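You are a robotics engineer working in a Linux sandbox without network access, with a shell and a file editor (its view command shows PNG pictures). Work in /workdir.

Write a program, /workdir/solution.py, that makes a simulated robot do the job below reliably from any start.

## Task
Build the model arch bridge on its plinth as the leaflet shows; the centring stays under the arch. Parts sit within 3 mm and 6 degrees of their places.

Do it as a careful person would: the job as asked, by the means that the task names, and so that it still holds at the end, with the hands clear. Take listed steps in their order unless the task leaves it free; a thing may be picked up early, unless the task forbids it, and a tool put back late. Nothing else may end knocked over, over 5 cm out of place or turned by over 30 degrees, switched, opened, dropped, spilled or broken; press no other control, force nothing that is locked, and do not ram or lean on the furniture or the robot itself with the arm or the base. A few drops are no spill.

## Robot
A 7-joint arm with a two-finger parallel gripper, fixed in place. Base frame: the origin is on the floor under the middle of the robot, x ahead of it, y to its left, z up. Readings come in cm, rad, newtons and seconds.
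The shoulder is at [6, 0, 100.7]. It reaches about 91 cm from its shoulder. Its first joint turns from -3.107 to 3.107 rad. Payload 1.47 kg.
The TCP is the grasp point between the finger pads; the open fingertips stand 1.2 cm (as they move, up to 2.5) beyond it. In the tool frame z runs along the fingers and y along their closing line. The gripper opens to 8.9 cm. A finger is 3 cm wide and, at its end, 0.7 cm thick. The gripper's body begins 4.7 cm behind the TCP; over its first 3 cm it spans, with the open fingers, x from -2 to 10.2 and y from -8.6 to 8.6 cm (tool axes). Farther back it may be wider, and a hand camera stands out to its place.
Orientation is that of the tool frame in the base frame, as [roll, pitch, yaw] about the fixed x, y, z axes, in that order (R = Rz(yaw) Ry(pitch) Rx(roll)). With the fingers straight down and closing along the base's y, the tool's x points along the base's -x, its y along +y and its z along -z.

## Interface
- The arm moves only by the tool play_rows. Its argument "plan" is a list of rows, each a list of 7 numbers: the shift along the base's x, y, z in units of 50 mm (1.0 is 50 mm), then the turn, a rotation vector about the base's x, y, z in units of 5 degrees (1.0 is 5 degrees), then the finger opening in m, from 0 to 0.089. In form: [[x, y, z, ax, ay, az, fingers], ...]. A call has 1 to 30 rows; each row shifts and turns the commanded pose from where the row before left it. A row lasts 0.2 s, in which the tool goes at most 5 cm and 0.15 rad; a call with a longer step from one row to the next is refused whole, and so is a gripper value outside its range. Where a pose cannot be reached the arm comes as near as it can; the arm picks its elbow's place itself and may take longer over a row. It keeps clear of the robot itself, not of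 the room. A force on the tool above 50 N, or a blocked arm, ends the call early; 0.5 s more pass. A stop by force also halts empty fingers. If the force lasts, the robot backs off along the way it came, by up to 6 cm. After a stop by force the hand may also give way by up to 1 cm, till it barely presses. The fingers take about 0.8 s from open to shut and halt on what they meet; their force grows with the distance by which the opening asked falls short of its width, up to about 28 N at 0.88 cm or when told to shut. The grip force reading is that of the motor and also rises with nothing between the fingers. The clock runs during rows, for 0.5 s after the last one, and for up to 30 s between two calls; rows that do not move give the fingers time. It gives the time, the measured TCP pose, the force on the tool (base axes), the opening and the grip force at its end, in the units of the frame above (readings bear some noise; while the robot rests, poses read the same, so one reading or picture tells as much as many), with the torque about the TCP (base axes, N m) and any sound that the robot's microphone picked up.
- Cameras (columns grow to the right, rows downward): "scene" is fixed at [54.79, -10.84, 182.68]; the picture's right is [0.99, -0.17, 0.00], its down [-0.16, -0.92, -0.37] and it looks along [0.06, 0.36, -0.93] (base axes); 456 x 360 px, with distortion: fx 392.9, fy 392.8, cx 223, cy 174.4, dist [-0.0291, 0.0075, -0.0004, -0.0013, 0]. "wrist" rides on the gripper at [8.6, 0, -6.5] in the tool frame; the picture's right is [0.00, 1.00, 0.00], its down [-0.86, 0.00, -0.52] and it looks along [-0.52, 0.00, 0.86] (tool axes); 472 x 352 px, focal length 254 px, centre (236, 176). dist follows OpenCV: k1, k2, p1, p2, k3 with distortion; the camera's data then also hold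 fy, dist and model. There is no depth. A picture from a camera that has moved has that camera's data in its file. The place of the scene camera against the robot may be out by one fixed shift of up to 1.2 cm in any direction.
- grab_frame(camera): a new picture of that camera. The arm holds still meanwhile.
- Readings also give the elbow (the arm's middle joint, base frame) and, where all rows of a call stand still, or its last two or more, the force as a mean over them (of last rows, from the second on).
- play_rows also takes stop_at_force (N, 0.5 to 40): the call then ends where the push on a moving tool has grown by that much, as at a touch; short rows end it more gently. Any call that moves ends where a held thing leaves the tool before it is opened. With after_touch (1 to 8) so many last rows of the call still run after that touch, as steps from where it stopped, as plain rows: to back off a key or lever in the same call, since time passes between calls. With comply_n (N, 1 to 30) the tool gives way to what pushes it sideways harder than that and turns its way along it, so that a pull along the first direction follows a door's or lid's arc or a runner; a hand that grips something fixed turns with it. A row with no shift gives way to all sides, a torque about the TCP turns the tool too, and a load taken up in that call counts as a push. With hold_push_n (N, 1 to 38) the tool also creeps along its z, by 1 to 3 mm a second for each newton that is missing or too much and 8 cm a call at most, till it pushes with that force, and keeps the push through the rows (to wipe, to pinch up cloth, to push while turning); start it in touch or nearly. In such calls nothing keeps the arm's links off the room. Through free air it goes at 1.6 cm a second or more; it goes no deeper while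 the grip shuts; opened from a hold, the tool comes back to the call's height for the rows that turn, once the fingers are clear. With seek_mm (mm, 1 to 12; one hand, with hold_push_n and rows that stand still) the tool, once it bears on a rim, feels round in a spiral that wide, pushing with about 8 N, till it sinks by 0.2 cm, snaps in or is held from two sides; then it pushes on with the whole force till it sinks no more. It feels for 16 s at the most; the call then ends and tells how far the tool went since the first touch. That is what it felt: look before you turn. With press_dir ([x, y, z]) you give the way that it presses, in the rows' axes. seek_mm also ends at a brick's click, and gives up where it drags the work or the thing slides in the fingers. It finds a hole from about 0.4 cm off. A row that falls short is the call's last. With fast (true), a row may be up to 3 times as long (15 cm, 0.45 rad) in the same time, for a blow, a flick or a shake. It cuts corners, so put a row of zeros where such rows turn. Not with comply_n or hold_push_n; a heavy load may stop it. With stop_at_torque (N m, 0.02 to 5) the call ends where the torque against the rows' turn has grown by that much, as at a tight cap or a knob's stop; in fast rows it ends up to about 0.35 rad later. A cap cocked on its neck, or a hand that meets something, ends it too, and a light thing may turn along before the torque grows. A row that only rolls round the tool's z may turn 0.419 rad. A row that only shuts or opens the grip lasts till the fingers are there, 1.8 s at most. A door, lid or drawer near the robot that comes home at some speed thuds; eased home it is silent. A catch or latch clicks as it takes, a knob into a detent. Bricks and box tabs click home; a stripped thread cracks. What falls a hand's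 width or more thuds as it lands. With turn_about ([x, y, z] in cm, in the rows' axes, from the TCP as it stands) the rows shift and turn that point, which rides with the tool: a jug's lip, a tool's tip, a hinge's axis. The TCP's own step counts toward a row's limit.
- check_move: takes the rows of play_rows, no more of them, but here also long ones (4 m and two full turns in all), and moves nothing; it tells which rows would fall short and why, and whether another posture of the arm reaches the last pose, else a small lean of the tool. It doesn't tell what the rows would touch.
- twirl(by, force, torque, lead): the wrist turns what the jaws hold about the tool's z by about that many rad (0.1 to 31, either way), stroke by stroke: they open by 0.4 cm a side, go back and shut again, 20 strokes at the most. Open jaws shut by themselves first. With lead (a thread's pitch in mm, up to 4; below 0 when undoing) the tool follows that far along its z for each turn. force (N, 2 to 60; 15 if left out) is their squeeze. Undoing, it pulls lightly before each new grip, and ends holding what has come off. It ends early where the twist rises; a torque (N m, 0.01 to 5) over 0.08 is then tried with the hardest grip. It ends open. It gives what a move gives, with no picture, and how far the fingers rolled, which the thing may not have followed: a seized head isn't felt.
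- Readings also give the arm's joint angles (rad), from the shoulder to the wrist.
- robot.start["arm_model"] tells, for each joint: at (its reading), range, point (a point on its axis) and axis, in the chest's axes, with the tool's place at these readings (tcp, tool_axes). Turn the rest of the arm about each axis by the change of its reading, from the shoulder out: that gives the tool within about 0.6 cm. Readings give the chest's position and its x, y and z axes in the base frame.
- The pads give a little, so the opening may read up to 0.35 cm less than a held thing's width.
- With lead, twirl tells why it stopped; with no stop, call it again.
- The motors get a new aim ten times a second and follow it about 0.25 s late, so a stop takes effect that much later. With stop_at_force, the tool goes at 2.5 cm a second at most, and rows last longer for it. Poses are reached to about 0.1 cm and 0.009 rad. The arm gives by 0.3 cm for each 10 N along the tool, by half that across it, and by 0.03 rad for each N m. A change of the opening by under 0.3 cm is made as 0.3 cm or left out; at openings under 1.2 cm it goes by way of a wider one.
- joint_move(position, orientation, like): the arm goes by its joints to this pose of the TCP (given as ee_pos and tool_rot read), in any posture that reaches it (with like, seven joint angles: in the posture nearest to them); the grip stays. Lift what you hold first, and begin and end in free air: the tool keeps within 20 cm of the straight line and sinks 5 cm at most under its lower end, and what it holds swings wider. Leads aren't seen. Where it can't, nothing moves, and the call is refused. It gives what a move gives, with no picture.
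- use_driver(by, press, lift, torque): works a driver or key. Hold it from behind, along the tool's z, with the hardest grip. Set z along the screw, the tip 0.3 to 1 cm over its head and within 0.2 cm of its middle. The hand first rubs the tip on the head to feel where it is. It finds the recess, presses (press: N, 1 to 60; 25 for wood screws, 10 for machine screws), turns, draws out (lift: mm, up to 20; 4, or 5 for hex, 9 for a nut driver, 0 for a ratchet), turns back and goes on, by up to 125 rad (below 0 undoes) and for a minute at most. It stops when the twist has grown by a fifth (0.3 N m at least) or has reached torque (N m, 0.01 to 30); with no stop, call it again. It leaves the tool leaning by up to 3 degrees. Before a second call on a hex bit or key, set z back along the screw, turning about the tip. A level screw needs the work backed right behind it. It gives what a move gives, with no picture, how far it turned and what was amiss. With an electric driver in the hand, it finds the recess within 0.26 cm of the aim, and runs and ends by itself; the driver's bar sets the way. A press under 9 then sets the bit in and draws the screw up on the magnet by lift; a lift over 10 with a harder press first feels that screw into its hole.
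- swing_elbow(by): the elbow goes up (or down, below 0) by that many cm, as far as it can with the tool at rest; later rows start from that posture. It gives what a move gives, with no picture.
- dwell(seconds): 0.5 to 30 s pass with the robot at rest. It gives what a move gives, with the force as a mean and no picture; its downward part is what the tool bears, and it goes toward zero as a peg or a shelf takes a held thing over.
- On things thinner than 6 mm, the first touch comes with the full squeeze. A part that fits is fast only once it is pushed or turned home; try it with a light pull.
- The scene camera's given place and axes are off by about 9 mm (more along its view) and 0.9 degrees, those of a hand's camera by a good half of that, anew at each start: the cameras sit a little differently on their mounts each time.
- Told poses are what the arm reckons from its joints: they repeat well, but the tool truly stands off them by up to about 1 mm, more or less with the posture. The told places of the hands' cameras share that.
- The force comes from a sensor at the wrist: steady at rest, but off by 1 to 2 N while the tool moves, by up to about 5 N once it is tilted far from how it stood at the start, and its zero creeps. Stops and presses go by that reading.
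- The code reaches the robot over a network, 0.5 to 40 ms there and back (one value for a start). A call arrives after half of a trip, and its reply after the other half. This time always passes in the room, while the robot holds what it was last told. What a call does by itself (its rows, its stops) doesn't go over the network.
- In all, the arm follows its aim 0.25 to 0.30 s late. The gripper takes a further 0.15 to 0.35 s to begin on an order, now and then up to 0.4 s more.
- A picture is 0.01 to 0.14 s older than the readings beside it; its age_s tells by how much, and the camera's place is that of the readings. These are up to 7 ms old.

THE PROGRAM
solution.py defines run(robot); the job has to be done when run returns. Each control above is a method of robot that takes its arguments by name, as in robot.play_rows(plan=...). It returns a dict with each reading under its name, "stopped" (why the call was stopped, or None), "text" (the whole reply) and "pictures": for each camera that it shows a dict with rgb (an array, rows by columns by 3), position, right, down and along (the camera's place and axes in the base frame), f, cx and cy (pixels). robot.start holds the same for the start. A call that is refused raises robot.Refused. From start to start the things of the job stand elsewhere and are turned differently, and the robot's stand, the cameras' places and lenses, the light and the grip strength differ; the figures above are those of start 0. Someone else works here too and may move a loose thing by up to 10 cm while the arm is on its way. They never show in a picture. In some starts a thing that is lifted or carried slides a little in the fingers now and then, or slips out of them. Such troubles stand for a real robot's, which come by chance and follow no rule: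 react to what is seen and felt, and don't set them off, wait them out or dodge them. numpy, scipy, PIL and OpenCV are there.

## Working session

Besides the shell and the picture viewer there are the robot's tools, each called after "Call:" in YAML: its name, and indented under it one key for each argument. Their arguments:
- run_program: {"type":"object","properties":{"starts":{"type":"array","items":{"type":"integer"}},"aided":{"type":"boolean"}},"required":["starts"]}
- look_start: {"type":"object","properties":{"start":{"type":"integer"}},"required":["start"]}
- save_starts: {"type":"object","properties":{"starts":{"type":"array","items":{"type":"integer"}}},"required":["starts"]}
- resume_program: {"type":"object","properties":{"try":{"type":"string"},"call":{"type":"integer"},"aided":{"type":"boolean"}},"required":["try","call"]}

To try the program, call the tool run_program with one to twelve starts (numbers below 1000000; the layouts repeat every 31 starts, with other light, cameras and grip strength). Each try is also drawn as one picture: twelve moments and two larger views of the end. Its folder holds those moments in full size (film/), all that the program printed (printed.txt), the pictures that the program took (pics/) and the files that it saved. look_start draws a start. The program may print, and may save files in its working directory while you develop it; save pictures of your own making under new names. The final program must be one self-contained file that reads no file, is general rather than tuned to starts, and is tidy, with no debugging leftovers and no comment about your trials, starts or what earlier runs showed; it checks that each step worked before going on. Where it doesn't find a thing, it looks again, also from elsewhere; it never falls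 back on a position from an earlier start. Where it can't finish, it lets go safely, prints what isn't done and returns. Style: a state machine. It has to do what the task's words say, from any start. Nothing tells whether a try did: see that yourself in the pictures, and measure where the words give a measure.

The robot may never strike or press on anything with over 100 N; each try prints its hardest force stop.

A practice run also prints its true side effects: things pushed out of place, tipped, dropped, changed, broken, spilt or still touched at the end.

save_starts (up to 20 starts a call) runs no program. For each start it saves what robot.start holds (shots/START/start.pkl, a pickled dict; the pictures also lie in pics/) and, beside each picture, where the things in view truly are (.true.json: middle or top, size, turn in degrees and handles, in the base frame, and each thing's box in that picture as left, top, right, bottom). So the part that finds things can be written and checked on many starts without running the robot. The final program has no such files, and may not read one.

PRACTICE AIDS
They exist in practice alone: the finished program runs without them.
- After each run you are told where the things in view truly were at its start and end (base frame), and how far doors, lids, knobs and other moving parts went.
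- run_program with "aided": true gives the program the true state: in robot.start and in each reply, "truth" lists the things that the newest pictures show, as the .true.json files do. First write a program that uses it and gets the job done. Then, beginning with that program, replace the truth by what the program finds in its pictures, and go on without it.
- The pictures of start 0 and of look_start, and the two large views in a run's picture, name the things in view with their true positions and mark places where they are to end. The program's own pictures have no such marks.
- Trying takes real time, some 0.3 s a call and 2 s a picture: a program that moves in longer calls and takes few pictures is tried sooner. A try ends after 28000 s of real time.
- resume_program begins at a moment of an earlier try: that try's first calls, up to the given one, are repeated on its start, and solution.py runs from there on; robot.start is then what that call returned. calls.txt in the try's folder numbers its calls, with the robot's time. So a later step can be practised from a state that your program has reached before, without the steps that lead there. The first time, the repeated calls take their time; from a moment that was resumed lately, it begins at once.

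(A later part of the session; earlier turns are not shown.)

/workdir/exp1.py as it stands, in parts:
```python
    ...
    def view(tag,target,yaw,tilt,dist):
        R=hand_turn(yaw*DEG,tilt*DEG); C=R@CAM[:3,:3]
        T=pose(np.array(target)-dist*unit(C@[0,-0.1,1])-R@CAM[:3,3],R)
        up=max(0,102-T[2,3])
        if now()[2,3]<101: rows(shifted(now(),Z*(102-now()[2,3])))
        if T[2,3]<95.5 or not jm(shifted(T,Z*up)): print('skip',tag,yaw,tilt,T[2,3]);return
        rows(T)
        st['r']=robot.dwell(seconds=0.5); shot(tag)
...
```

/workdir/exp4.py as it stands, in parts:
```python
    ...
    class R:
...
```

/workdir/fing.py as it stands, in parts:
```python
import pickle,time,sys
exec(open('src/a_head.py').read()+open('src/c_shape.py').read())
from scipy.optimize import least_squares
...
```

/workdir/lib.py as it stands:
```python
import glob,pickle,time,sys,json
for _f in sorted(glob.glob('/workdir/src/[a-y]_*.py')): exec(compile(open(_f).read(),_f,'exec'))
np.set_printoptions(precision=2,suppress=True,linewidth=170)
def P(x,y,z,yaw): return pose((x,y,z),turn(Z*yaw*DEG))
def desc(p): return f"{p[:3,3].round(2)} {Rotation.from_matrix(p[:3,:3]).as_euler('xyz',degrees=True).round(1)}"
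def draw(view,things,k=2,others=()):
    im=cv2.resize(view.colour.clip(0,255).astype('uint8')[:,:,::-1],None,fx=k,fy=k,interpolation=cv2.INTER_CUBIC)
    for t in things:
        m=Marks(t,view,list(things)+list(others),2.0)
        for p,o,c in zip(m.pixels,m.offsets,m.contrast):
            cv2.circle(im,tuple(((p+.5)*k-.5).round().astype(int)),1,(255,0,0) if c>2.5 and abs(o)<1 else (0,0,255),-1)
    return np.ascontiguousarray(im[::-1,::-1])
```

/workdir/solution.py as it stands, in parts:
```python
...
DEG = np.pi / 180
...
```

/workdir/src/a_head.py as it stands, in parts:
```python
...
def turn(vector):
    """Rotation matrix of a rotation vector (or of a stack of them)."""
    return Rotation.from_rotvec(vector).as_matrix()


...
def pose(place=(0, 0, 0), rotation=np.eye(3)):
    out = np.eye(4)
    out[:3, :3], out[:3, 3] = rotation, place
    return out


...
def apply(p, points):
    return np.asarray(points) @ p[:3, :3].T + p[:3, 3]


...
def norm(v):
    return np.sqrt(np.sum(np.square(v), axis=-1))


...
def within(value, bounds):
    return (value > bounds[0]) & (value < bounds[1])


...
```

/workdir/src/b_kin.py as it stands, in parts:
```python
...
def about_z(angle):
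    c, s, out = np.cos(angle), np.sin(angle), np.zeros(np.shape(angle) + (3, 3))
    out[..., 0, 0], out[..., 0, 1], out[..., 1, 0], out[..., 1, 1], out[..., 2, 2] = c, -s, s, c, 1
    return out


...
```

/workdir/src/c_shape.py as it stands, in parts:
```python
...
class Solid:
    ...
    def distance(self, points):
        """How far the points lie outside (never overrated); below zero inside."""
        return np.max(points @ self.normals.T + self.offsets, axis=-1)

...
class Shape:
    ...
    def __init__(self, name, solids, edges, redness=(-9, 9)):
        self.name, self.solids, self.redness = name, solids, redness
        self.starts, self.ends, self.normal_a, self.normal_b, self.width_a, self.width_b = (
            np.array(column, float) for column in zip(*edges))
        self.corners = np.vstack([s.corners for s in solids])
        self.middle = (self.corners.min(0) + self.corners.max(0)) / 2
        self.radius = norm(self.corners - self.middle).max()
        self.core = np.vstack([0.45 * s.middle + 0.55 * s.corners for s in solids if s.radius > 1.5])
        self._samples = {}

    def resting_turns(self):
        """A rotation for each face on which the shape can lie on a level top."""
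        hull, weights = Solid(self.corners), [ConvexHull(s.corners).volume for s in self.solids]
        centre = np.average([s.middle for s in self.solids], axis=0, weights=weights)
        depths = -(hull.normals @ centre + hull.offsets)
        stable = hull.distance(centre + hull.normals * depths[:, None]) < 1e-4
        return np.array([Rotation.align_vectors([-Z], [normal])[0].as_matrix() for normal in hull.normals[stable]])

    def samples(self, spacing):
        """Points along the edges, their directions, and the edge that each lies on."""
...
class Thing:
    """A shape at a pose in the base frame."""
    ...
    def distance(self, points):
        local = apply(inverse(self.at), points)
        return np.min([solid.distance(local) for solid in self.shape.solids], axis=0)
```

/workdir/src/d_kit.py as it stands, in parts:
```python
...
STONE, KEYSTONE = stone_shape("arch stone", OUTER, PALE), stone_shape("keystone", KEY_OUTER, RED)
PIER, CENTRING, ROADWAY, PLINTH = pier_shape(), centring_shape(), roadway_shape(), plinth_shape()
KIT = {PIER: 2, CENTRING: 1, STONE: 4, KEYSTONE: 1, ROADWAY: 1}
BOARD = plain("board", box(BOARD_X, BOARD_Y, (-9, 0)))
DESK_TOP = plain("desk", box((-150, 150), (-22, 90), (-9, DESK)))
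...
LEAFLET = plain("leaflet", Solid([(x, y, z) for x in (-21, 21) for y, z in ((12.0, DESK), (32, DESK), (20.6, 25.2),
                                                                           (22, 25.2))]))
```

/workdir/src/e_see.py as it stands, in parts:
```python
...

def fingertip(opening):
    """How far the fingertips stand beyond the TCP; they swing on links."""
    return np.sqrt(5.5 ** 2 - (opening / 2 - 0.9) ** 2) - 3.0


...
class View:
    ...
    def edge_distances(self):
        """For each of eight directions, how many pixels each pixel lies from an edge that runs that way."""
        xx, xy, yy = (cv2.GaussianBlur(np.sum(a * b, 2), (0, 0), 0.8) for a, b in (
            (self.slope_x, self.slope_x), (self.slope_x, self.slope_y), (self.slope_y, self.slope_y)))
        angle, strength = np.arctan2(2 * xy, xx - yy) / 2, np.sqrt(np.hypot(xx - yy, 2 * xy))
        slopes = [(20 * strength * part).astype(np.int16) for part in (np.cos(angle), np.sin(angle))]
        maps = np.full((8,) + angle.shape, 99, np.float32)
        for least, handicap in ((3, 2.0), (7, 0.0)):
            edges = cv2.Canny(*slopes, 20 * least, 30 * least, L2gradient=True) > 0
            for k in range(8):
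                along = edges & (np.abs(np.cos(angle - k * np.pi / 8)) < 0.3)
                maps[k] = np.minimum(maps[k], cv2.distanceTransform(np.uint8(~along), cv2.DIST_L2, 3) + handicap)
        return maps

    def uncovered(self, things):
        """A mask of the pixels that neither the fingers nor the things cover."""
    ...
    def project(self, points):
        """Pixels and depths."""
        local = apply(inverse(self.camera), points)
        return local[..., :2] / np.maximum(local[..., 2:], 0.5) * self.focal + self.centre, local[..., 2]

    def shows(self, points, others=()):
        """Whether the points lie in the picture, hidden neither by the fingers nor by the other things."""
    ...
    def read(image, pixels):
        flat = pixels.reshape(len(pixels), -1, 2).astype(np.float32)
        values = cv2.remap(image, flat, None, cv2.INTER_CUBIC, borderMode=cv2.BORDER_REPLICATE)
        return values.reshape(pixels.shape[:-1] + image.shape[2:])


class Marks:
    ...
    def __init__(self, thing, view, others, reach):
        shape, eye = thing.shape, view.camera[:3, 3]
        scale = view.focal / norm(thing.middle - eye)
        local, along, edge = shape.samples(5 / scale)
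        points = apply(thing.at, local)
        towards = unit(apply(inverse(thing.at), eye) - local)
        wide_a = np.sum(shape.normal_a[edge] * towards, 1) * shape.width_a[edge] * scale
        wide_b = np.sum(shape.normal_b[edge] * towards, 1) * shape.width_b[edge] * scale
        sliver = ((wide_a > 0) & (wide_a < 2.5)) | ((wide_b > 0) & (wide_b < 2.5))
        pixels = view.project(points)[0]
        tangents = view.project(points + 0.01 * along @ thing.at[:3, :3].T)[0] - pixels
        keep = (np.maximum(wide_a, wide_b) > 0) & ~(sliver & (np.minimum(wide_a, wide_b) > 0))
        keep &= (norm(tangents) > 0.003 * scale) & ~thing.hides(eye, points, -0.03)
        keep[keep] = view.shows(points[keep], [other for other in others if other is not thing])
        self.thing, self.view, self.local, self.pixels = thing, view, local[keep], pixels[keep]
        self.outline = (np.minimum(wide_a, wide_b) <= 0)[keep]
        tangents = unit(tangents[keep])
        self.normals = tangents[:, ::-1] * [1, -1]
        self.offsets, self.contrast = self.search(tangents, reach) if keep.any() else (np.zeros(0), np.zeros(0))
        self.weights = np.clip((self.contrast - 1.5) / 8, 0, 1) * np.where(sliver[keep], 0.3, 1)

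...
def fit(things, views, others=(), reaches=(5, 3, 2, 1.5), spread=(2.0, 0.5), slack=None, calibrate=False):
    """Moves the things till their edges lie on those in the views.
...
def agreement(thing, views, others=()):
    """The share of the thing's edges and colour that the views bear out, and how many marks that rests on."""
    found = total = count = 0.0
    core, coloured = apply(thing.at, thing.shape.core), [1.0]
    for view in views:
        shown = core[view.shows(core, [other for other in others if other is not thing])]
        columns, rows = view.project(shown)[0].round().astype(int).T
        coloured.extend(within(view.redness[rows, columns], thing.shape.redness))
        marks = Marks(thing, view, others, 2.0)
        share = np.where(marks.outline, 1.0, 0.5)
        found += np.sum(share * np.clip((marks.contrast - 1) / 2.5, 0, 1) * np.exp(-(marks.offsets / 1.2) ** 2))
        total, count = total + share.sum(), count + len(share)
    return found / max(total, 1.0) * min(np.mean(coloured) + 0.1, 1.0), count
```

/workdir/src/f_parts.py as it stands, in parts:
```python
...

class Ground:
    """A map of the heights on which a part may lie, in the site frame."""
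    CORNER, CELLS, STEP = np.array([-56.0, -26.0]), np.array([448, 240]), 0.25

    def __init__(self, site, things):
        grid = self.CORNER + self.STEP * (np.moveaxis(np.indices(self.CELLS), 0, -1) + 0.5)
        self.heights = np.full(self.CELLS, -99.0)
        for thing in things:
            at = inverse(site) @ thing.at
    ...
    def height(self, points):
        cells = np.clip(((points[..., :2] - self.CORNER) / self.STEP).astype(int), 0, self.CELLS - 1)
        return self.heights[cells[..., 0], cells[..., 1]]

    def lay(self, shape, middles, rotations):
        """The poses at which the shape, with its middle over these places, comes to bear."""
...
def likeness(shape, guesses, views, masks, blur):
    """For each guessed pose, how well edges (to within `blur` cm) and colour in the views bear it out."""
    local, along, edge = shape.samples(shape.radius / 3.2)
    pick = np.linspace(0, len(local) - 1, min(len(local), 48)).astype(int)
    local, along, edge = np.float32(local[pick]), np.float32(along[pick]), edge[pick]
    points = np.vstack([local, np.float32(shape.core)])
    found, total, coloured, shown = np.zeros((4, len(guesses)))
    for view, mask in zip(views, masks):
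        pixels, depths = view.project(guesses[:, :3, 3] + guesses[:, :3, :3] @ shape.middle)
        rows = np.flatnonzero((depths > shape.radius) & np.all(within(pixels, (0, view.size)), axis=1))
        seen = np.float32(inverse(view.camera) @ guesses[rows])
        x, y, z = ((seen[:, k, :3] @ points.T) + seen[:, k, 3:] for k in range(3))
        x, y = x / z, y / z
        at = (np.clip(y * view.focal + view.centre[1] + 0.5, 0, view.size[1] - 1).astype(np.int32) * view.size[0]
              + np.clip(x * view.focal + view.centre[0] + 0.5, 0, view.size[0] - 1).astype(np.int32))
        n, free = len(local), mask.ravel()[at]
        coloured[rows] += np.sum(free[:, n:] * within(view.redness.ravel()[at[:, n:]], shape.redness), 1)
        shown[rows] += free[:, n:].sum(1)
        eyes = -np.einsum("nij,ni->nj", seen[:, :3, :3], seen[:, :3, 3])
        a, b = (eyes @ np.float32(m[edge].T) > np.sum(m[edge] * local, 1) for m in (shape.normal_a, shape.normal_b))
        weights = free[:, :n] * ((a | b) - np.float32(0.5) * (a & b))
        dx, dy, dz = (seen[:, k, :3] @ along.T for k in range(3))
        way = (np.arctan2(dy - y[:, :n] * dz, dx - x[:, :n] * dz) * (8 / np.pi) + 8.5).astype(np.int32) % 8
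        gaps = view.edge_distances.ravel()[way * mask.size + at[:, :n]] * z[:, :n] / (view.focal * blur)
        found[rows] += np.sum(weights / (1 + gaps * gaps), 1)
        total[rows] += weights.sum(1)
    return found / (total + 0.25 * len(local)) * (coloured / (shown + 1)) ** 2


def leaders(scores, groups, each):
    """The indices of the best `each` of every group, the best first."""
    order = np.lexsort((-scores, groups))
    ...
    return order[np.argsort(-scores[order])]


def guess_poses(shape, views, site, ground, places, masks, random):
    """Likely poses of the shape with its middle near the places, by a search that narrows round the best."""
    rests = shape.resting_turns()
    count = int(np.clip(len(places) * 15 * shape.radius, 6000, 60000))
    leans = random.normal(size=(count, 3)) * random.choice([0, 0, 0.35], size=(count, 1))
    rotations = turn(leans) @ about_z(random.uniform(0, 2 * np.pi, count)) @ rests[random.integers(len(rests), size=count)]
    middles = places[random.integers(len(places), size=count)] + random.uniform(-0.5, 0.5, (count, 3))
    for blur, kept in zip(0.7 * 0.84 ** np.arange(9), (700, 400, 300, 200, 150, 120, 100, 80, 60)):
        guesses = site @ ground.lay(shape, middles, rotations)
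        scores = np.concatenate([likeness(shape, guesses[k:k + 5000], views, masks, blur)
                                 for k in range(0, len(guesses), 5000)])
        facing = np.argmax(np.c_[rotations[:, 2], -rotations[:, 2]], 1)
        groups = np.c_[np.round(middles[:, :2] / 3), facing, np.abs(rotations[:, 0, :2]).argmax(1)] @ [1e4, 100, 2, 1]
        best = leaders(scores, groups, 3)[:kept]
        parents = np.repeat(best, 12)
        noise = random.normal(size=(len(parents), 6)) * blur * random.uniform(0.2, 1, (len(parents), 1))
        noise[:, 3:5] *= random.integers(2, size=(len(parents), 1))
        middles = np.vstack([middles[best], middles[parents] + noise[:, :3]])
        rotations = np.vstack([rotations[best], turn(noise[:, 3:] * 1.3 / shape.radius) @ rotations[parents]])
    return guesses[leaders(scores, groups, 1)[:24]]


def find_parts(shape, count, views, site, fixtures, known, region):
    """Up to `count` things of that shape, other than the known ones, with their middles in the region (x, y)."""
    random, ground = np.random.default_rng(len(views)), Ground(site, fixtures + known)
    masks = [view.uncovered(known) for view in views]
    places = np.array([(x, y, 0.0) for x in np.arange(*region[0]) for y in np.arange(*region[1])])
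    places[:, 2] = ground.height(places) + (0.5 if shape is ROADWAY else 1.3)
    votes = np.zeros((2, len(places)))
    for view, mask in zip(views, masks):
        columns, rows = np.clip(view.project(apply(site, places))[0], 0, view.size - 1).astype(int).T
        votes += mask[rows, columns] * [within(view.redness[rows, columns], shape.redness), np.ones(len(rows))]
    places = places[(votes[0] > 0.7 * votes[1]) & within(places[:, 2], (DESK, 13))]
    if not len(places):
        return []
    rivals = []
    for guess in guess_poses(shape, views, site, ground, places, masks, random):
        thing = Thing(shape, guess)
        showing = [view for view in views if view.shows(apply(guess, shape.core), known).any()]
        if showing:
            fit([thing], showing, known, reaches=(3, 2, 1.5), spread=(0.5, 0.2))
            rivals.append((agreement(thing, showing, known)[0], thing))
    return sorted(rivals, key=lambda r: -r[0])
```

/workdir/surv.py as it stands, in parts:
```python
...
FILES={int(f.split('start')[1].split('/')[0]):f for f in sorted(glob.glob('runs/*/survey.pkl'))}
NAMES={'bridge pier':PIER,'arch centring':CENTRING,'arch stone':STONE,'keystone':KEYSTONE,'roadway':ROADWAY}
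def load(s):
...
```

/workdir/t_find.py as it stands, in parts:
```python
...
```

View /workdir/v/a.png

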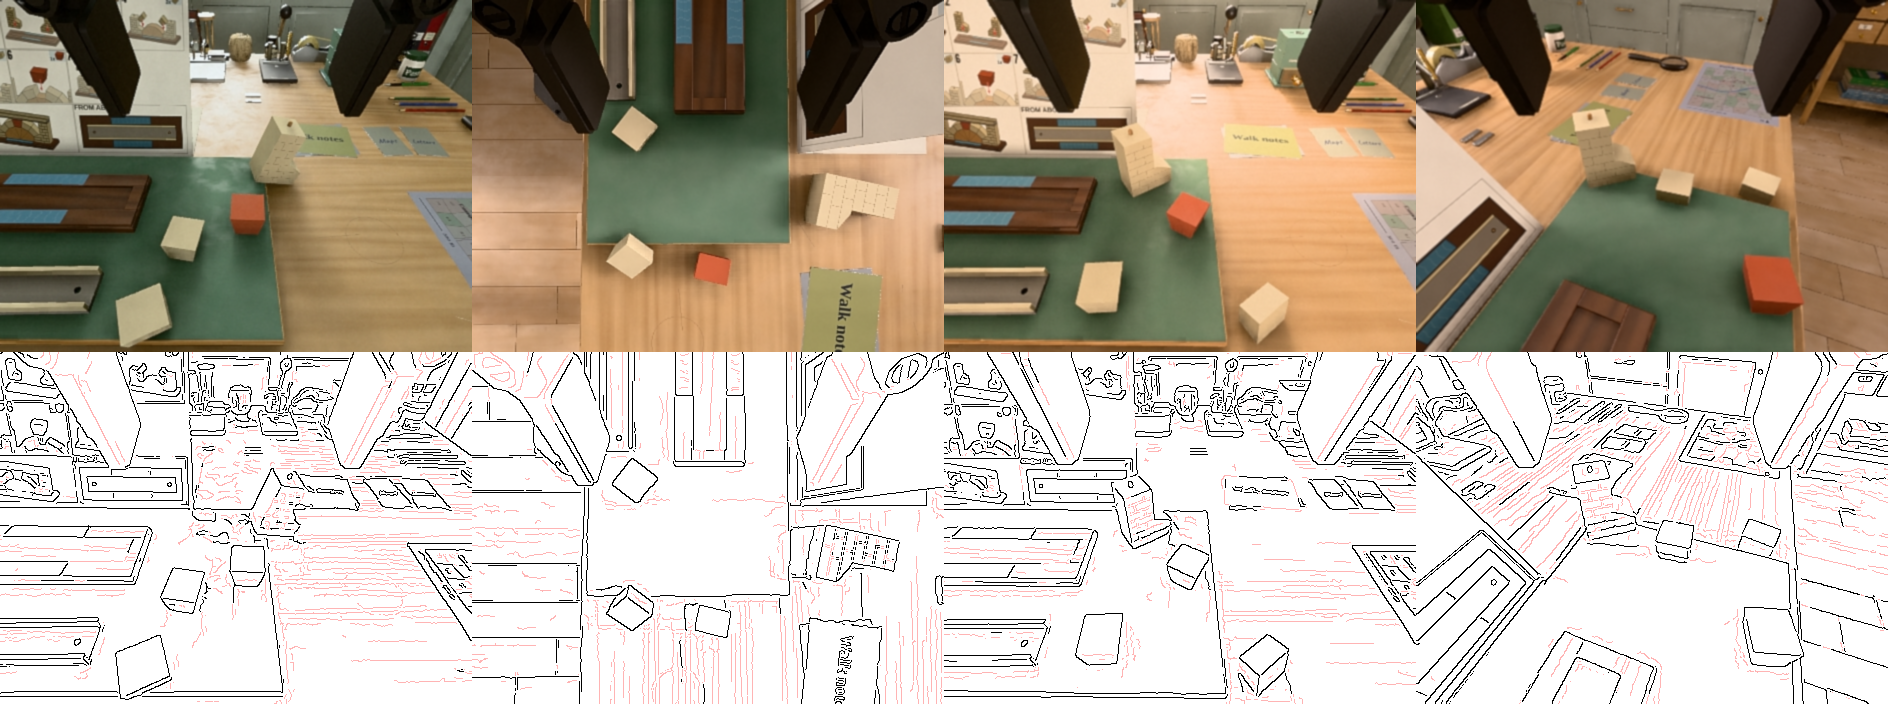

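```bash
cd /workdir; python - <<'EOF'
p='src/e_see.py'; s=open(p).read()
s=s.replace('''        """For each of eight directions, how many pixels each pixel lies from an edge that runs that way."""
        xx, xy, yy = (cv2.GaussianBlur(np.sum(a * b, 2), (0, 0), 0.8) for a, b in (
            (self.slope_x, self.slope_x), (self.slope_x, self.slope_y), (self.slope_y, self.slope_y)))
''','''        """How far each pixel lies from an edge of each of eight directions, and lastly from any strong edge."""
        gx, gy = self.slope_x @ HUE_FIRST, self.slope_y @ HUE_FIRST
        xx, xy, yy = (cv2.GaussianBlur(np.sum(a * b, 2), (0, 0), 0.8) for a, b in ((gx, gx), (gx, gy), (gy, gy)))
''')
s=s.replace('''        return maps

''','''        return np.concatenate([maps, [cv2.distanceTransform(np.uint8(~edges), cv2.DIST_L2, 3)]])

''')
s=s.replace('''

def fingertip(''','''HUE_FIRST = np.float32([[0.5, 0.5, 0.5], [1.8, -1.8, 0], [0.7, 0.7, -1.4]]).T


def fingertip(''',1)
s=s.replace("self.outline = (np.minimum(wide_a, wide_b) <= 0)[keep]","self.shares = (np.where(np.minimum(wide_a, wide_b) <= 0, 1, 0.5) * shape.weights[edge])[keep]")
s=s.replace('''        share = np.where(marks.outline, 1.0, 0.5)
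        found += np.sum(share * np.clip((marks.contrast - 1) / 2.5, 0, 1) * np.exp(-(marks.offsets / 1.2) ** 2))
        total, count = total + share.sum(), count + len(share)
''','''        found += marks.shares @ (np.clip((marks.contrast - 1) / 2.5, 0, 1) * np.exp(-(marks.offsets / 1.2) ** 2))
        total, count = total + marks.shares.sum(), count + len(marks.shares)
''')
open(p,'w').write(s)
p='src/c_shape.py'; s=open(p).read()
s=s.replace('''        self.core =''','''        self.weights = np.minimum(5 / norm(self.ends - self.starts), 1)
        self.core =''')
open(p,'w').write(s)
p='src/f_parts.py'; s=open(p).read()
s=s.replace('''    local, along, edge = shape.samples(shape.radius / 3.2)
    pick = np.linspace(0, len(local) - 1, min(len(local), 48)).astype(int)
''','''    local, along, edge = shape.samples(0.5)
    shares = np.cumsum(shape.weights[edge])
    pick = np.searchsorted(shares, (np.arange(count := min(int(12 * shape.radius), 60)) + 0.5) / count * shares[-1])
''')
s=s.replace('''        columns, rows = np.clip(view.project(apply(site, places))[0], 0, view.size - 1).astype(int).T
        votes += mask[rows, columns] * [within(view.redness[rows, columns], shape.redness), np.ones(len(rows))]
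''','''        pixels, depths = view.project(apply(site, places))
        columns, rows = np.clip(pixels, 0, view.size - 1).astype(int).T
        near_edge = view.edge_distances[-1, rows, columns] * depths / view.focal < 2.4
        votes += mask[rows, columns] * [within(view.redness[rows, columns], shape.redness) & near_edge, depths > 0]
''')
s=s.replace("    if not len(places):","    print(len(places),len(shape.resting_turns()),end='')\n    if not len(places):")
open(p,'w').write(s)
EOF
python t_find.py 0 37 44
```

```text
== 0
1702 6   roadw 6.8s 0.79/0.1 (0.51/0.4) (0.49/2.3) (0.46/1.0) 0.46/12.9 (0.45/1.5) 0.42/3.7 (0.40/4.8) (0.39/5.3) 0.34/37.6 0.32/30.1 0.31/16.3
1629 6   pier 4.2s 0.86/0.1 0.81/0.1 (0.80/0.1) 0.52/3.3 (0.51/2.0) 0.50/10.3 (0.49/10.6) (0.49/10.3) (0.49/10.3) 0.44/9.4 0.39/10.0 0.38/24.0
994 4   centr 3.2s 0.88/0.1 (0.88/0.1) (0.61/0.9) (0.61/0.9) (0.48/1.1) (0.47/0.7) (0.46/2.1) (0.46/1.6) 0.46/61.7 0.38/59.5 0.38/62.2 0.34/35.8
24 6   keyst 1.4s 0.93/0.1 (0.73/0.1) (0.66/0.3) (0.65/0.5) (0.63/0.6) (0.62/0.5) (0.62/0.5) (0.62/0.5) (0.57/0.5)
1499 6   arch  3.0s 0.92/0.1 (0.92/0.1) (0.92/0.1) 0.90/0.1 0.88/0.1 (0.88/0.1) 0.88/0.1 (0.88/0.1) (0.69/0.1)
== 37
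1602 6   roadw 7.3s 0.78/0.1 (0.54/1.1) (0.53/0.5) (0.51/1.7) (0.45/0.7) (0.45/0.8) 0.39/5.0 (0.38/1.8) 0.37/44.4 0.35/28.0 0.32/30.3 0.29/29.3
1602 6   pier 4.7s 0.89/0.1 (0.89/0.1) (0.89/0.1) (0.89/0.1) (0.76/0.1) 0.73/0.1 (0.73/0.1) (0.73/0.1) (0.73/0.1) 0.56/32.5 0.41/19.1 0.36/29.3
1411 4   centr 4.9s 0.92/0.1 (0.92/0.1) (0.74/0.3) (0.74/0.3) (0.46/1.2) 0.45/2.8 (0.45/0.5) 0.43/60.9 (0.43/0.4) 0.42/68.4 0.35/42.8 0.34/33.6
199 6   keyst 2.9s 0.87/0.0 (0.87/0.0) (0.87/0.0) (0.87/0.0) (0.87/0.1) (0.87/0.0) (0.87/0.0) (0.87/0.0) (0.60/0.1) 0.33/26.5
1493 6   arch  3.9s 0.96/0.1 (0.96/0.1) (0.96/0.1) (0.96/0.1) 0.90/0.1 (0.90/0.1) 0.90/0.1 0.85/0.1 (0.85/0.1)
== 44
1601 6   roadw 7.6s 0.69/0.2 (0.51/0.5) 0.49/38.9 0.49/38.5 (0.45/2.2) (0.45/2.0) (0.45/0.8) (0.45/0.6) (0.43/1.4) 0.39/4.2 0.38/56.9 0.38/4.7
1558 6   pier 4.4s 0.81/0.1 (0.81/0.1) 0.80/0.2 (0.80/0.2) (0.80/0.2) 0.56/2.9 0.52/34.8 0.51/28.6 (0.50/1.8) 0.49/2.9 0.48/18.4 0.32/17.4
1586 4   centr 4.3s 0.90/0.1 (0.89/0.1) 0.72/36.7 0.57/40.2 (0.55/37.6) (0.53/40.1) (0.52/37.6) (0.46/1.1) (0.46/1.1) 0.44/54.1 0.32/21.0 0.32/22.7
88 6   keyst 2.3s 0.82/0.2 (0.61/0.2) (0.49/0.6) (0.48/0.6) (0.40/1.1) (0.39/0.9) (0.39/1.0) (0.39/0.8) (0.38/0.7)
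1462 6   arch  3.4s 0.91/0.2 (0.91/0.2) 0.88/0.2 (0.88/0.2) 0.87/0.2 0.80/0.2 (0.80/0.2) (0.80/0.2) (0.80/0.2)
```

```bash
cd /workdir; python - <<'EOF'
p='src/f_parts.py'; s=open(p).read()
a=s.index('def guess_poses'); 
s=s[:a]+'''def guess_poses(shape, views, masks, site, ground, places, random):
    """Likely poses of the shape with its middle near the places, by a search that narrows round the best."""
    rests = shape.resting_turns()
    rests = np.concatenate([rests, [np.eye(3)] * 3])

    def fresh(around, spread, count):
        leans = random.normal(size=(count, 3)) * random.choice([0, 0, 0.3], size=(count, 1))
        turns = turn(leans) @ about_z(random.uniform(0, 2 * np.pi, count)) @ random.choice(rests, count)
        return random.choice(around, count) + spread * random.normal(size=(count, 3)), turns

    middles, rotations = fresh(places, 0.3, int(np.clip(len(places) * 4 * shape.radius, 4000, 25000)))
    for step, kept in enumerate((400, 300, 250, 200, 150, 120, 100, 80, 60, 60)):
        blur = 0.45 * shape.radius ** 0.4 * 0.85 ** step
        guesses = site @ ground.lay(shape, middles, rotations)
        scores = np.concatenate([likeness(shape, guesses[k:k + 2000], views, masks, blur)
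                                 for k in range(0, len(guesses), 2000)])
        facing = np.argmax(np.c_[rotations[:, 2], -rotations[:, 2]], 1)
        groups = np.c_[np.round(middles[:, :2] / 3), facing, np.abs(rotations[:, 0, :2]).argmax(1)] @ [1e4, 100, 2, 1]
        best, winners = leaders(scores, groups, 3)[:kept], guesses[leaders(scores, groups, 1)[:16]]
        parents = np.repeat(best, 8)
        noise = random.normal(size=(len(parents), 6)) * blur * random.uniform(0.2, 1, (len(parents), 1))
        noise[:, 3:5] *= random.integers(2, size=(len(parents), 1))
        noise[:, 3:] *= 1.3 / shape.radius
        new_middles, new_rotations = fresh(middles[best[:kept // 4]], shape.radius / 6, 5000 if step < 3 else 1)
        middles = np.vstack([middles[best], middles[parents] + noise[:, :3], new_middles])
        rotations = np.vstack([rotations[best], turn(noise[:, 3:]) @ rotations[parents], new_rotations])
    return winners


def overlap(a, b):
    """How deep either thing's edges lie inside the other."""
    return -min(one.distance(apply(other.at, np.vstack([other.shape.samples(0.8)[0], other.shape.core]))).min()
                for one, other in ((a, b), (b, a)))


def find_parts(shape, count, views, site, fixtures, known, region, seed=0):
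    """Up to `count` things of that shape, other than the known ones, with their middles in the region (x, y)."""
    ground, masks = Ground(site, fixtures + known), [view.uncovered(known) for view in views]
    places = np.array([(x, y, 0.0) for x in np.arange(*region[0]) for y in np.arange(*region[1])])
    places[:, 2] = ground.height(places) + (0.5 if shape is ROADWAY else 1.3)
    votes = np.zeros((2, len(places)))
    for view, mask in zip(views, masks):
        pixels, depths = view.project(apply(site, places))
        columns, rows = np.clip(pixels, 0, view.size - 1).astype(int).T
        near_edge = view.edge_distances[-1, rows, columns] * depths / view.focal < 2.4
        votes += mask[rows, columns] * [within(view.redness[rows, columns], shape.redness) & near_edge, depths > 0]
    places = places[(votes[0] > 0.7 * votes[1]) & (votes[1] > 1) & (LEAFLET.solids[0].distance(places * [1, 1, 0]) > 1)]
    rivals, found = [], []
    if len(places):
        for guess in guess_poses(shape, views, masks, site, ground, places, np.random.default_rng(seed)):
            thing = Thing(shape, guess)
            showing = [view for view in views if view.shows(apply(guess, shape.core), known).mean() > 0.4]
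            if len(showing) > 1 and not any(same_place(thing, rival) for _, rival in rivals):
                fit([thing], showing, known, reaches=(3, 2, 1.5), spread=(0.5, 0.2))
                rivals.append((agreement(thing, showing, known)[0], thing))
    find_parts.rivals=sorted(rivals, key=lambda rival: -rival[0])
    for score, thing in sorted(rivals, key=lambda rival: -rival[0]):
        if score > SURE and len(found) < count and all(overlap(thing, other) < 0.4 for other in fixtures + known + found):
            found.append(thing)
    return found
'''
s=s.replace('''class Ground:''','''SURE = 0.64                   # the agreement from which a part counts as seen


def same_place(a, b, tolerance=0.3):
    """Whether two things of one shape take up the same room."""
    ours, theirs = apply(a.at, a.shape.corners), apply(b.at, b.shape.corners)
    return norm(ours[:, None] - theirs).min(1).max() < tolerance


class Ground:''')
open(p,'w').write(s)
EOF
cat > t_find.py <<'EOF'
from surv import *
for s in ([int(a) for a in sys.argv[1:]] or FILES):
    views,tags,pl,T,d=load(s); site=pl.at; known=[]
    fixtures=[Thing(x,site) for x in (BOARD,DESK_TOP,PLINTH,LEAFLET)]
    line=f'{s} ';t0=time.time()
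    for shape in (ROADWAY,PIER,CENTRING,KEYSTONE,STONE):
        f=find_parts(shape,KIT[shape],views,site,fixtures,known,((-46,46),(-21,26))); r=find_parts.rivals
        tr=[t for t in T if NAMES.get(t['name']) is shape]
        err=lambda th:min(norm(th.middle-t['centre']) for t in tr)
        rest=[(sc,th) for sc,th in r if not any(same_place(th,g,.5) for g in f)]
        line+=f"| {shape.name[:3]} "+' '.join(f"{sc*100:.0f}"+('' if err(th)<.4 else f'BAD{err(th):.1f}') for sc,th in r if th in f)+(' MISS' if len(f)<KIT[shape] else '')
        if rest: line+=f" ({rest[0][0]*100:.0f}/{err(rest[0][1]):.1f})"
        known+=f
    print(line,'%.0fs'%(time.time()-t0),flush=True)
EOF
export OMP_NUM_THREADS=1 OPENBLAS_NUM_THREADS=1; python t_find.py 0 1 33 34 36 37 38 > v/o1 & python t_find.py 39 40 41 42 43 44 > v/o2; wait; cat v/o1 v/o2
```

```text
0 | roa 79 (53/0.2)| pie 86 81 (47/2.1)| cen 88 (66/0.5)| key 93 (73/0.1)| arc 92 90 88 88 (69/0.1) 13s
1 | roa 74 (49/1.8)| pie 86 79 (49/1.9)| cen 90 (58/64.1)| key 89 (66/0.3)| arc 93 90 84 81 (71/0.3) 13s
33 | roa 74 (54/0.7)| pie 85 83 (52/13.4)| cen 84 (51/70.0)| key 87 (61/0.1)| arc 88 84 83 81 (71/0.2) 13s
34 | roa 72 (50/0.5)| pie 81 80 (62/0.3)| cen 90 (68/0.9)| key 91 (70/0.2)| arc 84 83 83 76 (66/0.1) 15s
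36 | roa 76 (48/1.6)| pie 85 78 (51/9.8)| cen 84 (50/63.4)| key 86 (66/0.1)| arc 91 86 83 74 (59/0.1) 10s
37 | roa 78 (53/0.5)| pie 90 74 (42/0.3)| cen 92 (77/0.2)| key 87 (61/0.5)| arc 96 90 90 85 (67/0.1) 12s
38 | roa 77 (57/0.5)| pie 87 86 (57/2.9)| cen 91 (63/1.0)| key 88 (67/0.5)| arc 92 91 90 75 (64/0.6) 15s
39 | roa 69 (52/0.6)| pie 76 75 (58/2.9)| cen 83 (56/0.9)| key 79 (56/0.2)| arc 92 88 83 77 (64/0.4) 14s
40 | roa 76 (56/0.2)| pie 84 80 (42/15.2)| cen 83 (65/0.8)| key 87 (63/0.0)| arc 91 90 88 86 (63/0.5) 15s
41 | roa 76 (64/61.3)| pie 78 77 (45/17.5)| cen 86 (63/0.7)| key 88 (67/0.2)| arc 87 84 81 81 (61/0.1) 14s
42 | roa  MISS (60/0.5)| pie 86 86 (52/10.3)| cen 92 (64/1.0)| key 88 (67/0.1)| arc 92 92 86 82 (69/0.5) 11s
43 | roa 70 (49/0.8)| pie 85 81 (45/2.1)| cen 82 (57/0.9)| key 84 (67/0.1)| arc 82 79 78 77 (61/0.1) 10s
44 | roa 70 (52/0.6)| pie 82 81 (66/0.4)| cen 90 (46/1.1)| key 82 (64/0.2)| arc 91 88 87 81 (71/0.3) 17s
```

```bash
cd /workdir; cat > t_r.py <<'EOF'
from surv import *
views,tags,pl,T,d=load(0)
t=[t for t in T if t['name']=='roadway'][0]; R=about_z(t['yaw']*DEG); th=Thing(ROADWAY,pose(t['centre']-R@ROADWAY.middle,R))
fit([th],views,reaches=(4,3,2,1.5))
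a=draw(views[6],[th],4)[700:1408,0:1888]; b=draw(views[7],[th],4)[600:1408,1100:1888]; c=draw(views[4],[th],4)[600:1408,900:1688]
cv2.imwrite('v/a.png',np.vstack([a[250:,:1576],np.hstack([b,c])]))
EOF
python t_r.py
```

```text
(no output)
```

View /workdir/v/a.png

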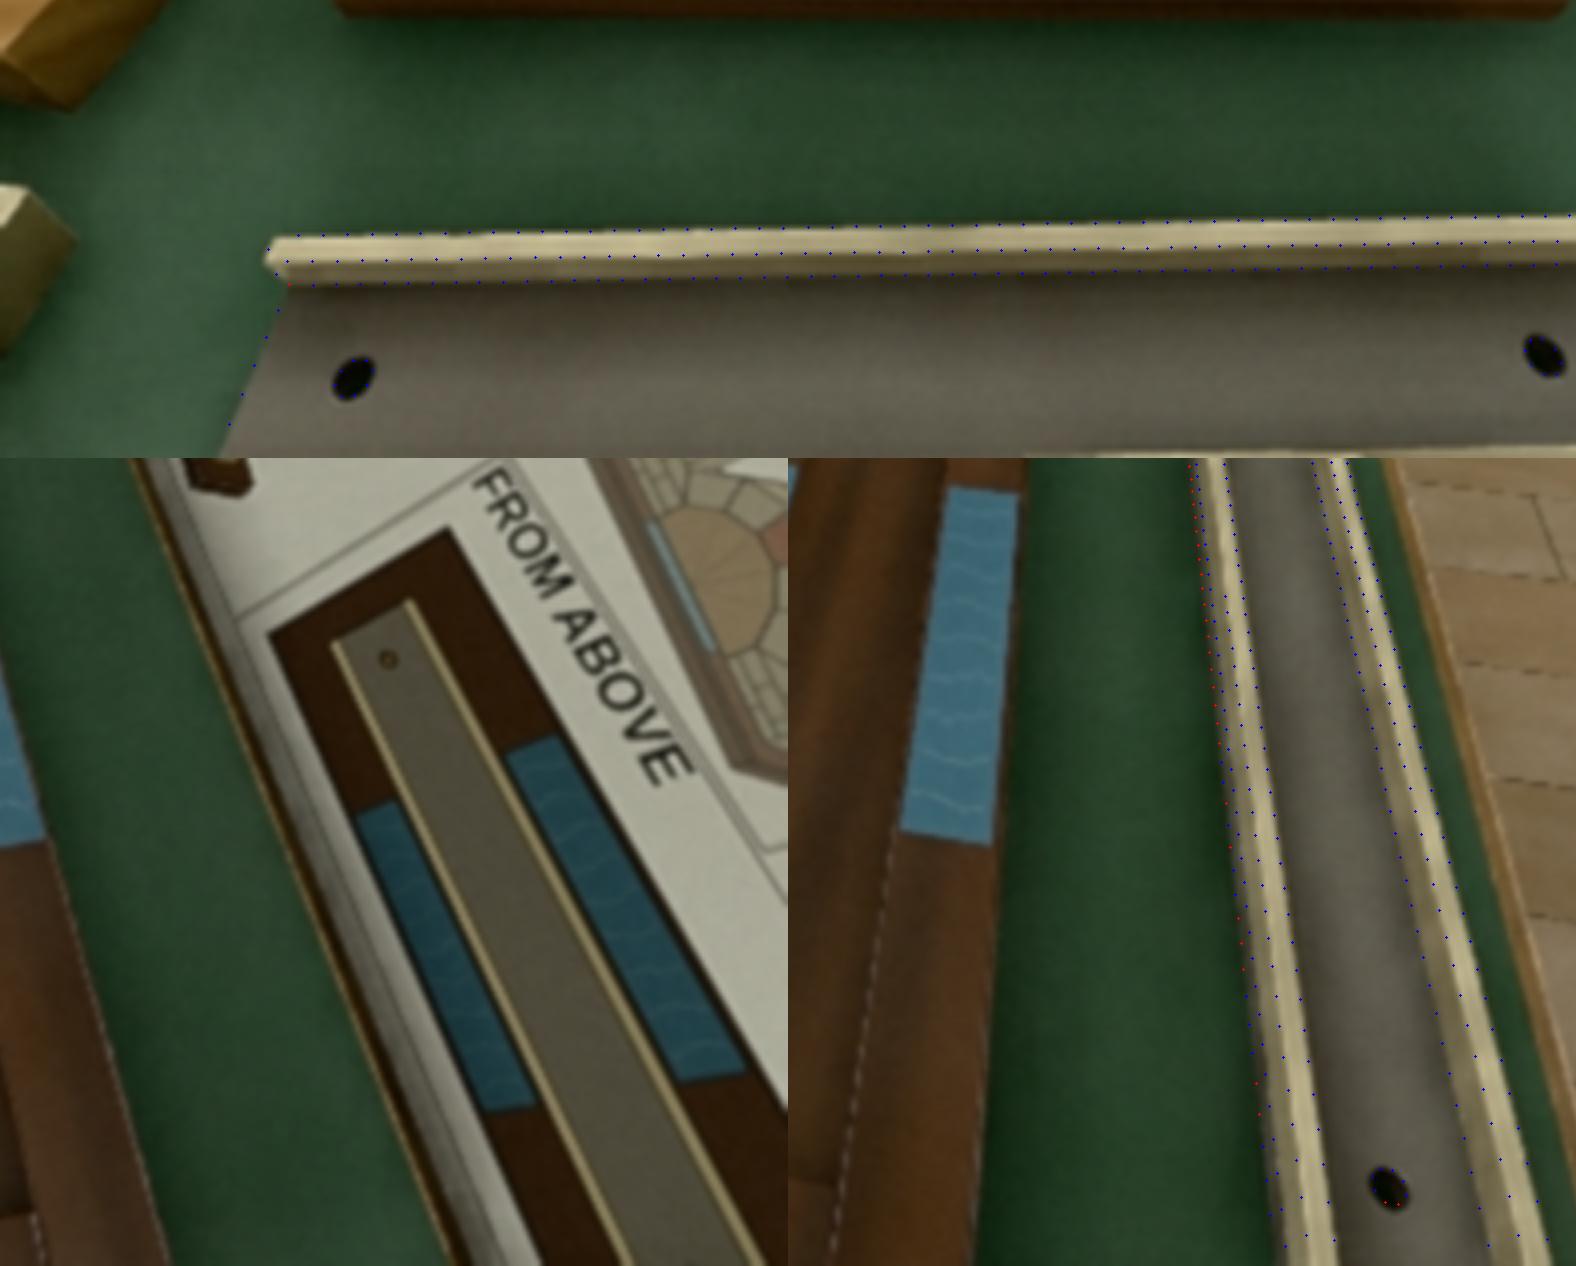

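```bash
cd /workdir
cat exp3.py t_steps.py; python t_steps.py
```

```text
import pickle,time
def run(robot):
    kin=Kinematics(robot.start); st={'r':robot.start}; shots=[]
    def now():
        r=st['r']; return pose(r['ee_pos'],Rotation.from_euler('xyz',r['tool_rot']).as_matrix())
    def jm(T):
        q,s=kin.best(T,np.array(st['r']['joint angles']))
        st['r']=robot.joint_move(position=list(T[:3,3]),orientation=list(Rotation.from_matrix(T[:3,:3]).as_euler('xyz')),like=list(q[0]))
    def step(d,g=0.089,n=None,**k):
        n=n or int(max(norm(d[:3])/4,norm(d[3:])/0.12))+1
        st['r']=robot.play_rows(plan=[list(d[:3]/n/5)+list(d[3:]/n/5/DEG)+[g]]*n,**k)
    def shot(tag):
        shots.append(dict(tag=tag,pic=robot.grab_frame(camera='wrist')['pictures']['wrist'],tool=now(),cmd=T,q=st['r']['joint angles'],g=8.9))
    T=pose((61,-2,97),hand_turn(90*DEG))
    jm(shifted(T,Z*5));jm(T);shot('jm');shot('again')
    st['r']=robot.dwell(seconds=0.5);shot('dwell')
    for tag,d,n in (('x',[.03,0,0,0,0,0],6),('rz',[0,0,0,0,0,.002],6),('ry',[0,0,0,0,.002,0],6),('z',[0,0,-1,0,0,0],4),('y',[0,2,0,0,0,0],1),('y',[0,-2,0,0,0,0],1),('y',[0,-.05,0,0,0,0],4),('big',[0,0,3,0,0,.2],1),('big',[0,0,-3,0,0,-.2],1)):
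        for i in range(n):
            T=nudged(T,np.array(d,float));step(np.array(d,float));shot(tag)
    st['r']=robot.dwell(seconds=0.5);shot('dwell')
    pickle.dump(shots,open('shots.pkl','wb'))
from lib import *
m=Mount()
S=pickle.load(open('data/geo1.pkl','rb'))[:27]
V=[View(s['pic'],s['g'],m) for s in S]
pl=Thing(PLINTH,P(61,-.5,81.5,-90))
t=time.time();sd=fit([pl],V[:8],reaches=(10,7,5,3,2,1.5,1.5),slack=ARM_NOISE,calibrate=True);print(time.time()-t,desc(pl.at),difference(np.eye(4),m.correction)*[1,1,1,100,100,100],sd[:2])
print([round(agreement(pl,[v])[0],2) for v in V[:8]])
th=[pl,Thing(ROADWAY,P(48.2,-.4,81.6,-89)),Thing(KEYSTONE,P(57.7,-21.1,81.6,-74)),Thing(PIER,P(68.6,-26.7,81.7,-70))]
fit(th,V,slack=ARM_NOISE)
S=pickle.load(open('data/steps.pkl','rb'))
K=[10,10,10,1000,1000,1000];ref=None
for s in S:
    v=View(s['pic'],s['g'],m)
    fit(th,[v],reaches=(3,2,1.5,1.5),spread=(1e-5,1e-6),slack=ARM_NOISE*20)
    seen=v.camera@inverse(m.correction)@inverse(CAMERA)
    print('%-6s'%s['tag'],'read',(difference(s['cmd'],s['tool'])*K).round(1),'cam',(difference(s['cmd'],v.tool)*K).round(1),'seen',(difference(s['cmd'],seen)*K).round(1))
0.3455932140350342 [61.23 -0.37 81.65] [  0.4   0.2 -89.7] [ 0.36  0.05  0.21 -0.42 -0.96  0.68] [[0.02 0.02 0.07 0.   0.   0.  ]
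 [0.06 0.05 0.07 0.   0.   0.  ]]
[np.float64(0.97), np.float64(0.97), np.float64(0.93), np.float64(0.87), np.float64(0.9), np.float64(0.92), np.float64(0.96), np.float64(0.91)]
jm     read [-0.2  0.4  0.5  2.  -1.6  2.2] cam [ 0.2  0.4  0.5  1.5 -3.8  1.5] seen [ 0.3  0.2  0.9  4.6 -2.8  1.1]
again  read [-0.2  0.4  0.5  2.  -1.6  2.2] cam [ 0.2  0.4  0.5  1.5 -3.8  1.5] seen [ 0.3  0.2  0.9  4.7 -3.3  1.2]
dwell  read [-0.1  0.4  0.5  2.  -1.6  2.2] cam [ 0.2  0.4  0.5  1.5 -3.7  1.6] seen [ 0.3  0.2  0.9  4.5 -3.2  1.2]
x      read [-0.4  0.4  0.5  2.  -1.6  2.2] cam [-0.1  0.4  0.5  1.5 -3.8  1.6] seen [-0.   0.2  0.9  4.6 -3.2  1.2]
x      read [0.5 0.4 0.3 2.  0.6 2.2] cam [ 0.3  0.4  0.3  1.5 -3.4  1.8] seen [ 0.6  0.2  0.7  5.2 -2.8  0.9]
x      read [ 0.2  0.4  0.6  2.  -1.6  2.2] cam [-0.1  0.4  0.5  1.5 -3.9  1.9] seen [ 0.3  0.2  1.   4.8 -3.7  1.1]
x      read [-0.1  0.4  0.5  2.  -1.6  2.2] cam [-0.4  0.4  0.5  1.5 -3.9  1.8] seen [ 0.   0.1  1.   5.1 -3.9  1. ]
x      read [-0.4  0.4  0.5  2.  -1.6  2.2] cam [-0.7  0.4  0.5  1.5 -3.8  1.8] seen [-0.3  0.1  0.9  4.7 -3.4  1.1]
x      read [-0.1  0.1  0.3  2.  -1.6  2.2] cam [ 0.3  0.2  0.3  1.4 -3.4  1.8] seen [ 0.5  0.   0.8  5.3 -3.1  1.1]
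rz     read [-0.1  0.1  0.4  2.  -1.6  0.2] cam [ 0.2  0.2  0.4  1.4 -3.6 -0.1] seen [ 0.5  0.1  0.9  4.8 -3.5 -0.4]
rz     read [-0.1  0.1  0.4  2.  -1.6 -1.8] cam [ 0.2  0.2  0.4  1.4 -3.5 -2.2] seen [ 0.4  0.1  0.9  4.8 -3.6 -2.6]
rz     read [-0.1  0.1  0.4  2.  -1.6 -3.8] cam [ 0.2  0.2  0.4  1.4 -3.5 -4.2] seen [ 0.4  0.1  0.9  5.  -3.7 -4.6]
rz     read [-0.1  0.2  0.4  2.  -1.6  2.2] cam [ 0.3  0.3  0.2  1.2 -3.6  2.8] seen [ 0.5  0.1  0.9  5.  -3.3  2. ]
rz     read [-0.1  0.2  0.4  2.  -1.6  0.2] cam [ 0.2  0.3  0.3  1.2 -3.6  0.5] seen [ 0.4  0.1  1.   5.2 -3.7 -0.3]
rz     read [-0.1  0.1  0.4  2.  -1.6 -1.8] cam [ 0.2  0.3  0.3  1.2 -3.6 -1.5] seen [ 0.4  0.1  1.   5.2 -3.8 -2.3]
ry     read [-0.1  0.2  0.4  2.  -3.6 -1.8] cam [ 0.2  0.3  0.3  1.3 -5.6 -1.5] seen [ 0.5  0.2  0.9  4.8 -5.4 -2.1]
ry     read [-0.1  0.1  0.4  2.  -5.6 -1.8] cam [ 0.2  0.3  0.3  1.2 -7.6 -1.6] seen [ 0.4  0.1  0.9  5.1 -7.7 -2.3]
ry     read [-0.   0.2  0.5  1.9  0.6 -1.8] cam [ 0.2  0.3  0.6  1.6 -1.3 -1.4] seen [ 0.5  0.   1.1  6.  -1.4 -2.4]
ry     read [-0.1  0.2  0.4  1.9 -1.4 -1.8] cam [ 0.2  0.3  0.4  1.5 -3.1 -1.4] seen [ 0.6  0.2  0.8  5.  -2.4 -1.8]
ry     read [-0.1  0.2  0.4  1.9 -3.4 -1.8] cam [ 0.2  0.3  0.5  1.5 -5.1 -1.4] seen [ 0.5  0.1  0.9  5.1 -4.6 -1.7]
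ry     read [-0.1  0.2  0.4  1.9 -5.4 -1.8] cam [ 0.2  0.3  0.5  1.5 -7.2 -1.5] seen [ 0.5  0.1  0.9  5.3 -6.7 -2. ]
z      read [-0.6  0.   0.7  1.9 -3.4 -1.8] cam [-0.2  0.2  0.8  1.9 -4.8 -0.4] seen [ 0.1  0.2  0.9  5.5 -5.9 -1.9]
z      read [-0.  -0.5  0.3  1.9 -1.4 -1.8] cam [-0.2 -0.7  0.3  1.8 -3.1 -1.3] seen [ 0.2 -0.5  0.1  4.8 -1.7 -0.9]
z      read [-0.1 -0.5  0.4  1.9 -1.4 -1.8] cam [ 0.  -0.5  0.5  1.8 -4.3 -1.4] seen [ 0.7 -0.3  0.1  4.  -0.9 -0.8]
z      read [ 0.1 -0.6 -0.1  1.9 -1.4 -1.8] cam [ 0.3 -0.5 -0.6  2.  -3.7 -1.7] seen [ 1.2 -0.3  0.1  2.8 -0.  -0.3]
y      read [-0.6 -0.3  0.4  1.9 -1.4 -1.8] cam [-0.3 -0.4  0.5  1.5 -4.1 -1.5] seen [ 0.3 -0.9  0.8  5.3 -2.3 -3.9]
y      read [ 0.1  0.8  0.4  1.9 -1.4  0.2] cam [ 0.2  0.4  0.2  2.7 -4.  -0.5] seen [ 1.2  1.1  0.8  5.2 -1.1  0.9]
y      read [-0.1 -0.6  0.2  1.9 -1.4 -1.8] cam [ 0.  -0.4  0.2  1.8 -4.3 -1.5] seen [ 0.9 -0.3  0.5  3.5 -1.  -1.1]
y      read [-0.1 -0.   0.2  1.9 -1.4 -1.8] cam [ 0.   0.2  0.2  1.7 -4.2 -1.3] seen [ 0.9  0.2  0.5  4.1 -1.1 -1.6]
y      read [ 0.1 -0.6  0.3  1.9 -1.4 -1.8] cam [ 0.1 -0.5  0.2  1.8 -3.9 -1.4] seen [ 0.8 -0.4  0.3  2.9 -0.6 -0.9]
y      read [ 0.1  0.1  0.3  1.9 -1.4 -1.8] cam [ 0.1  0.1  0.2  1.7 -3.9 -1.2] seen [ 0.8  0.2  0.3  2.9 -0.6 -0.7]
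big    read [-0.5 -0.2  0.1  0.2 -1.4 -0.8] cam [-0.2 -0.2  0.1  0.3 -3.9 -0.1] seen [ 0.3 -0.2  1.4  2.2 -4.8  0.4]
big    read [-0.3  0.4  0.4 -0.1 -3.4 -0.8] cam [-0.1  0.3  0.3  0.4 -5.3 -1.4] seen [ 0.5 -0.1 -0.1  3.3 -0.5 -1.2]
dwell  read [-0.4  0.3  0.2 -0.1 -3.4  0.2] cam [-0.3  0.2  0.1  0.3 -5.1  0.7] seen [ 0.6  0.3  0.4  2.4 -2.   0.4]
```

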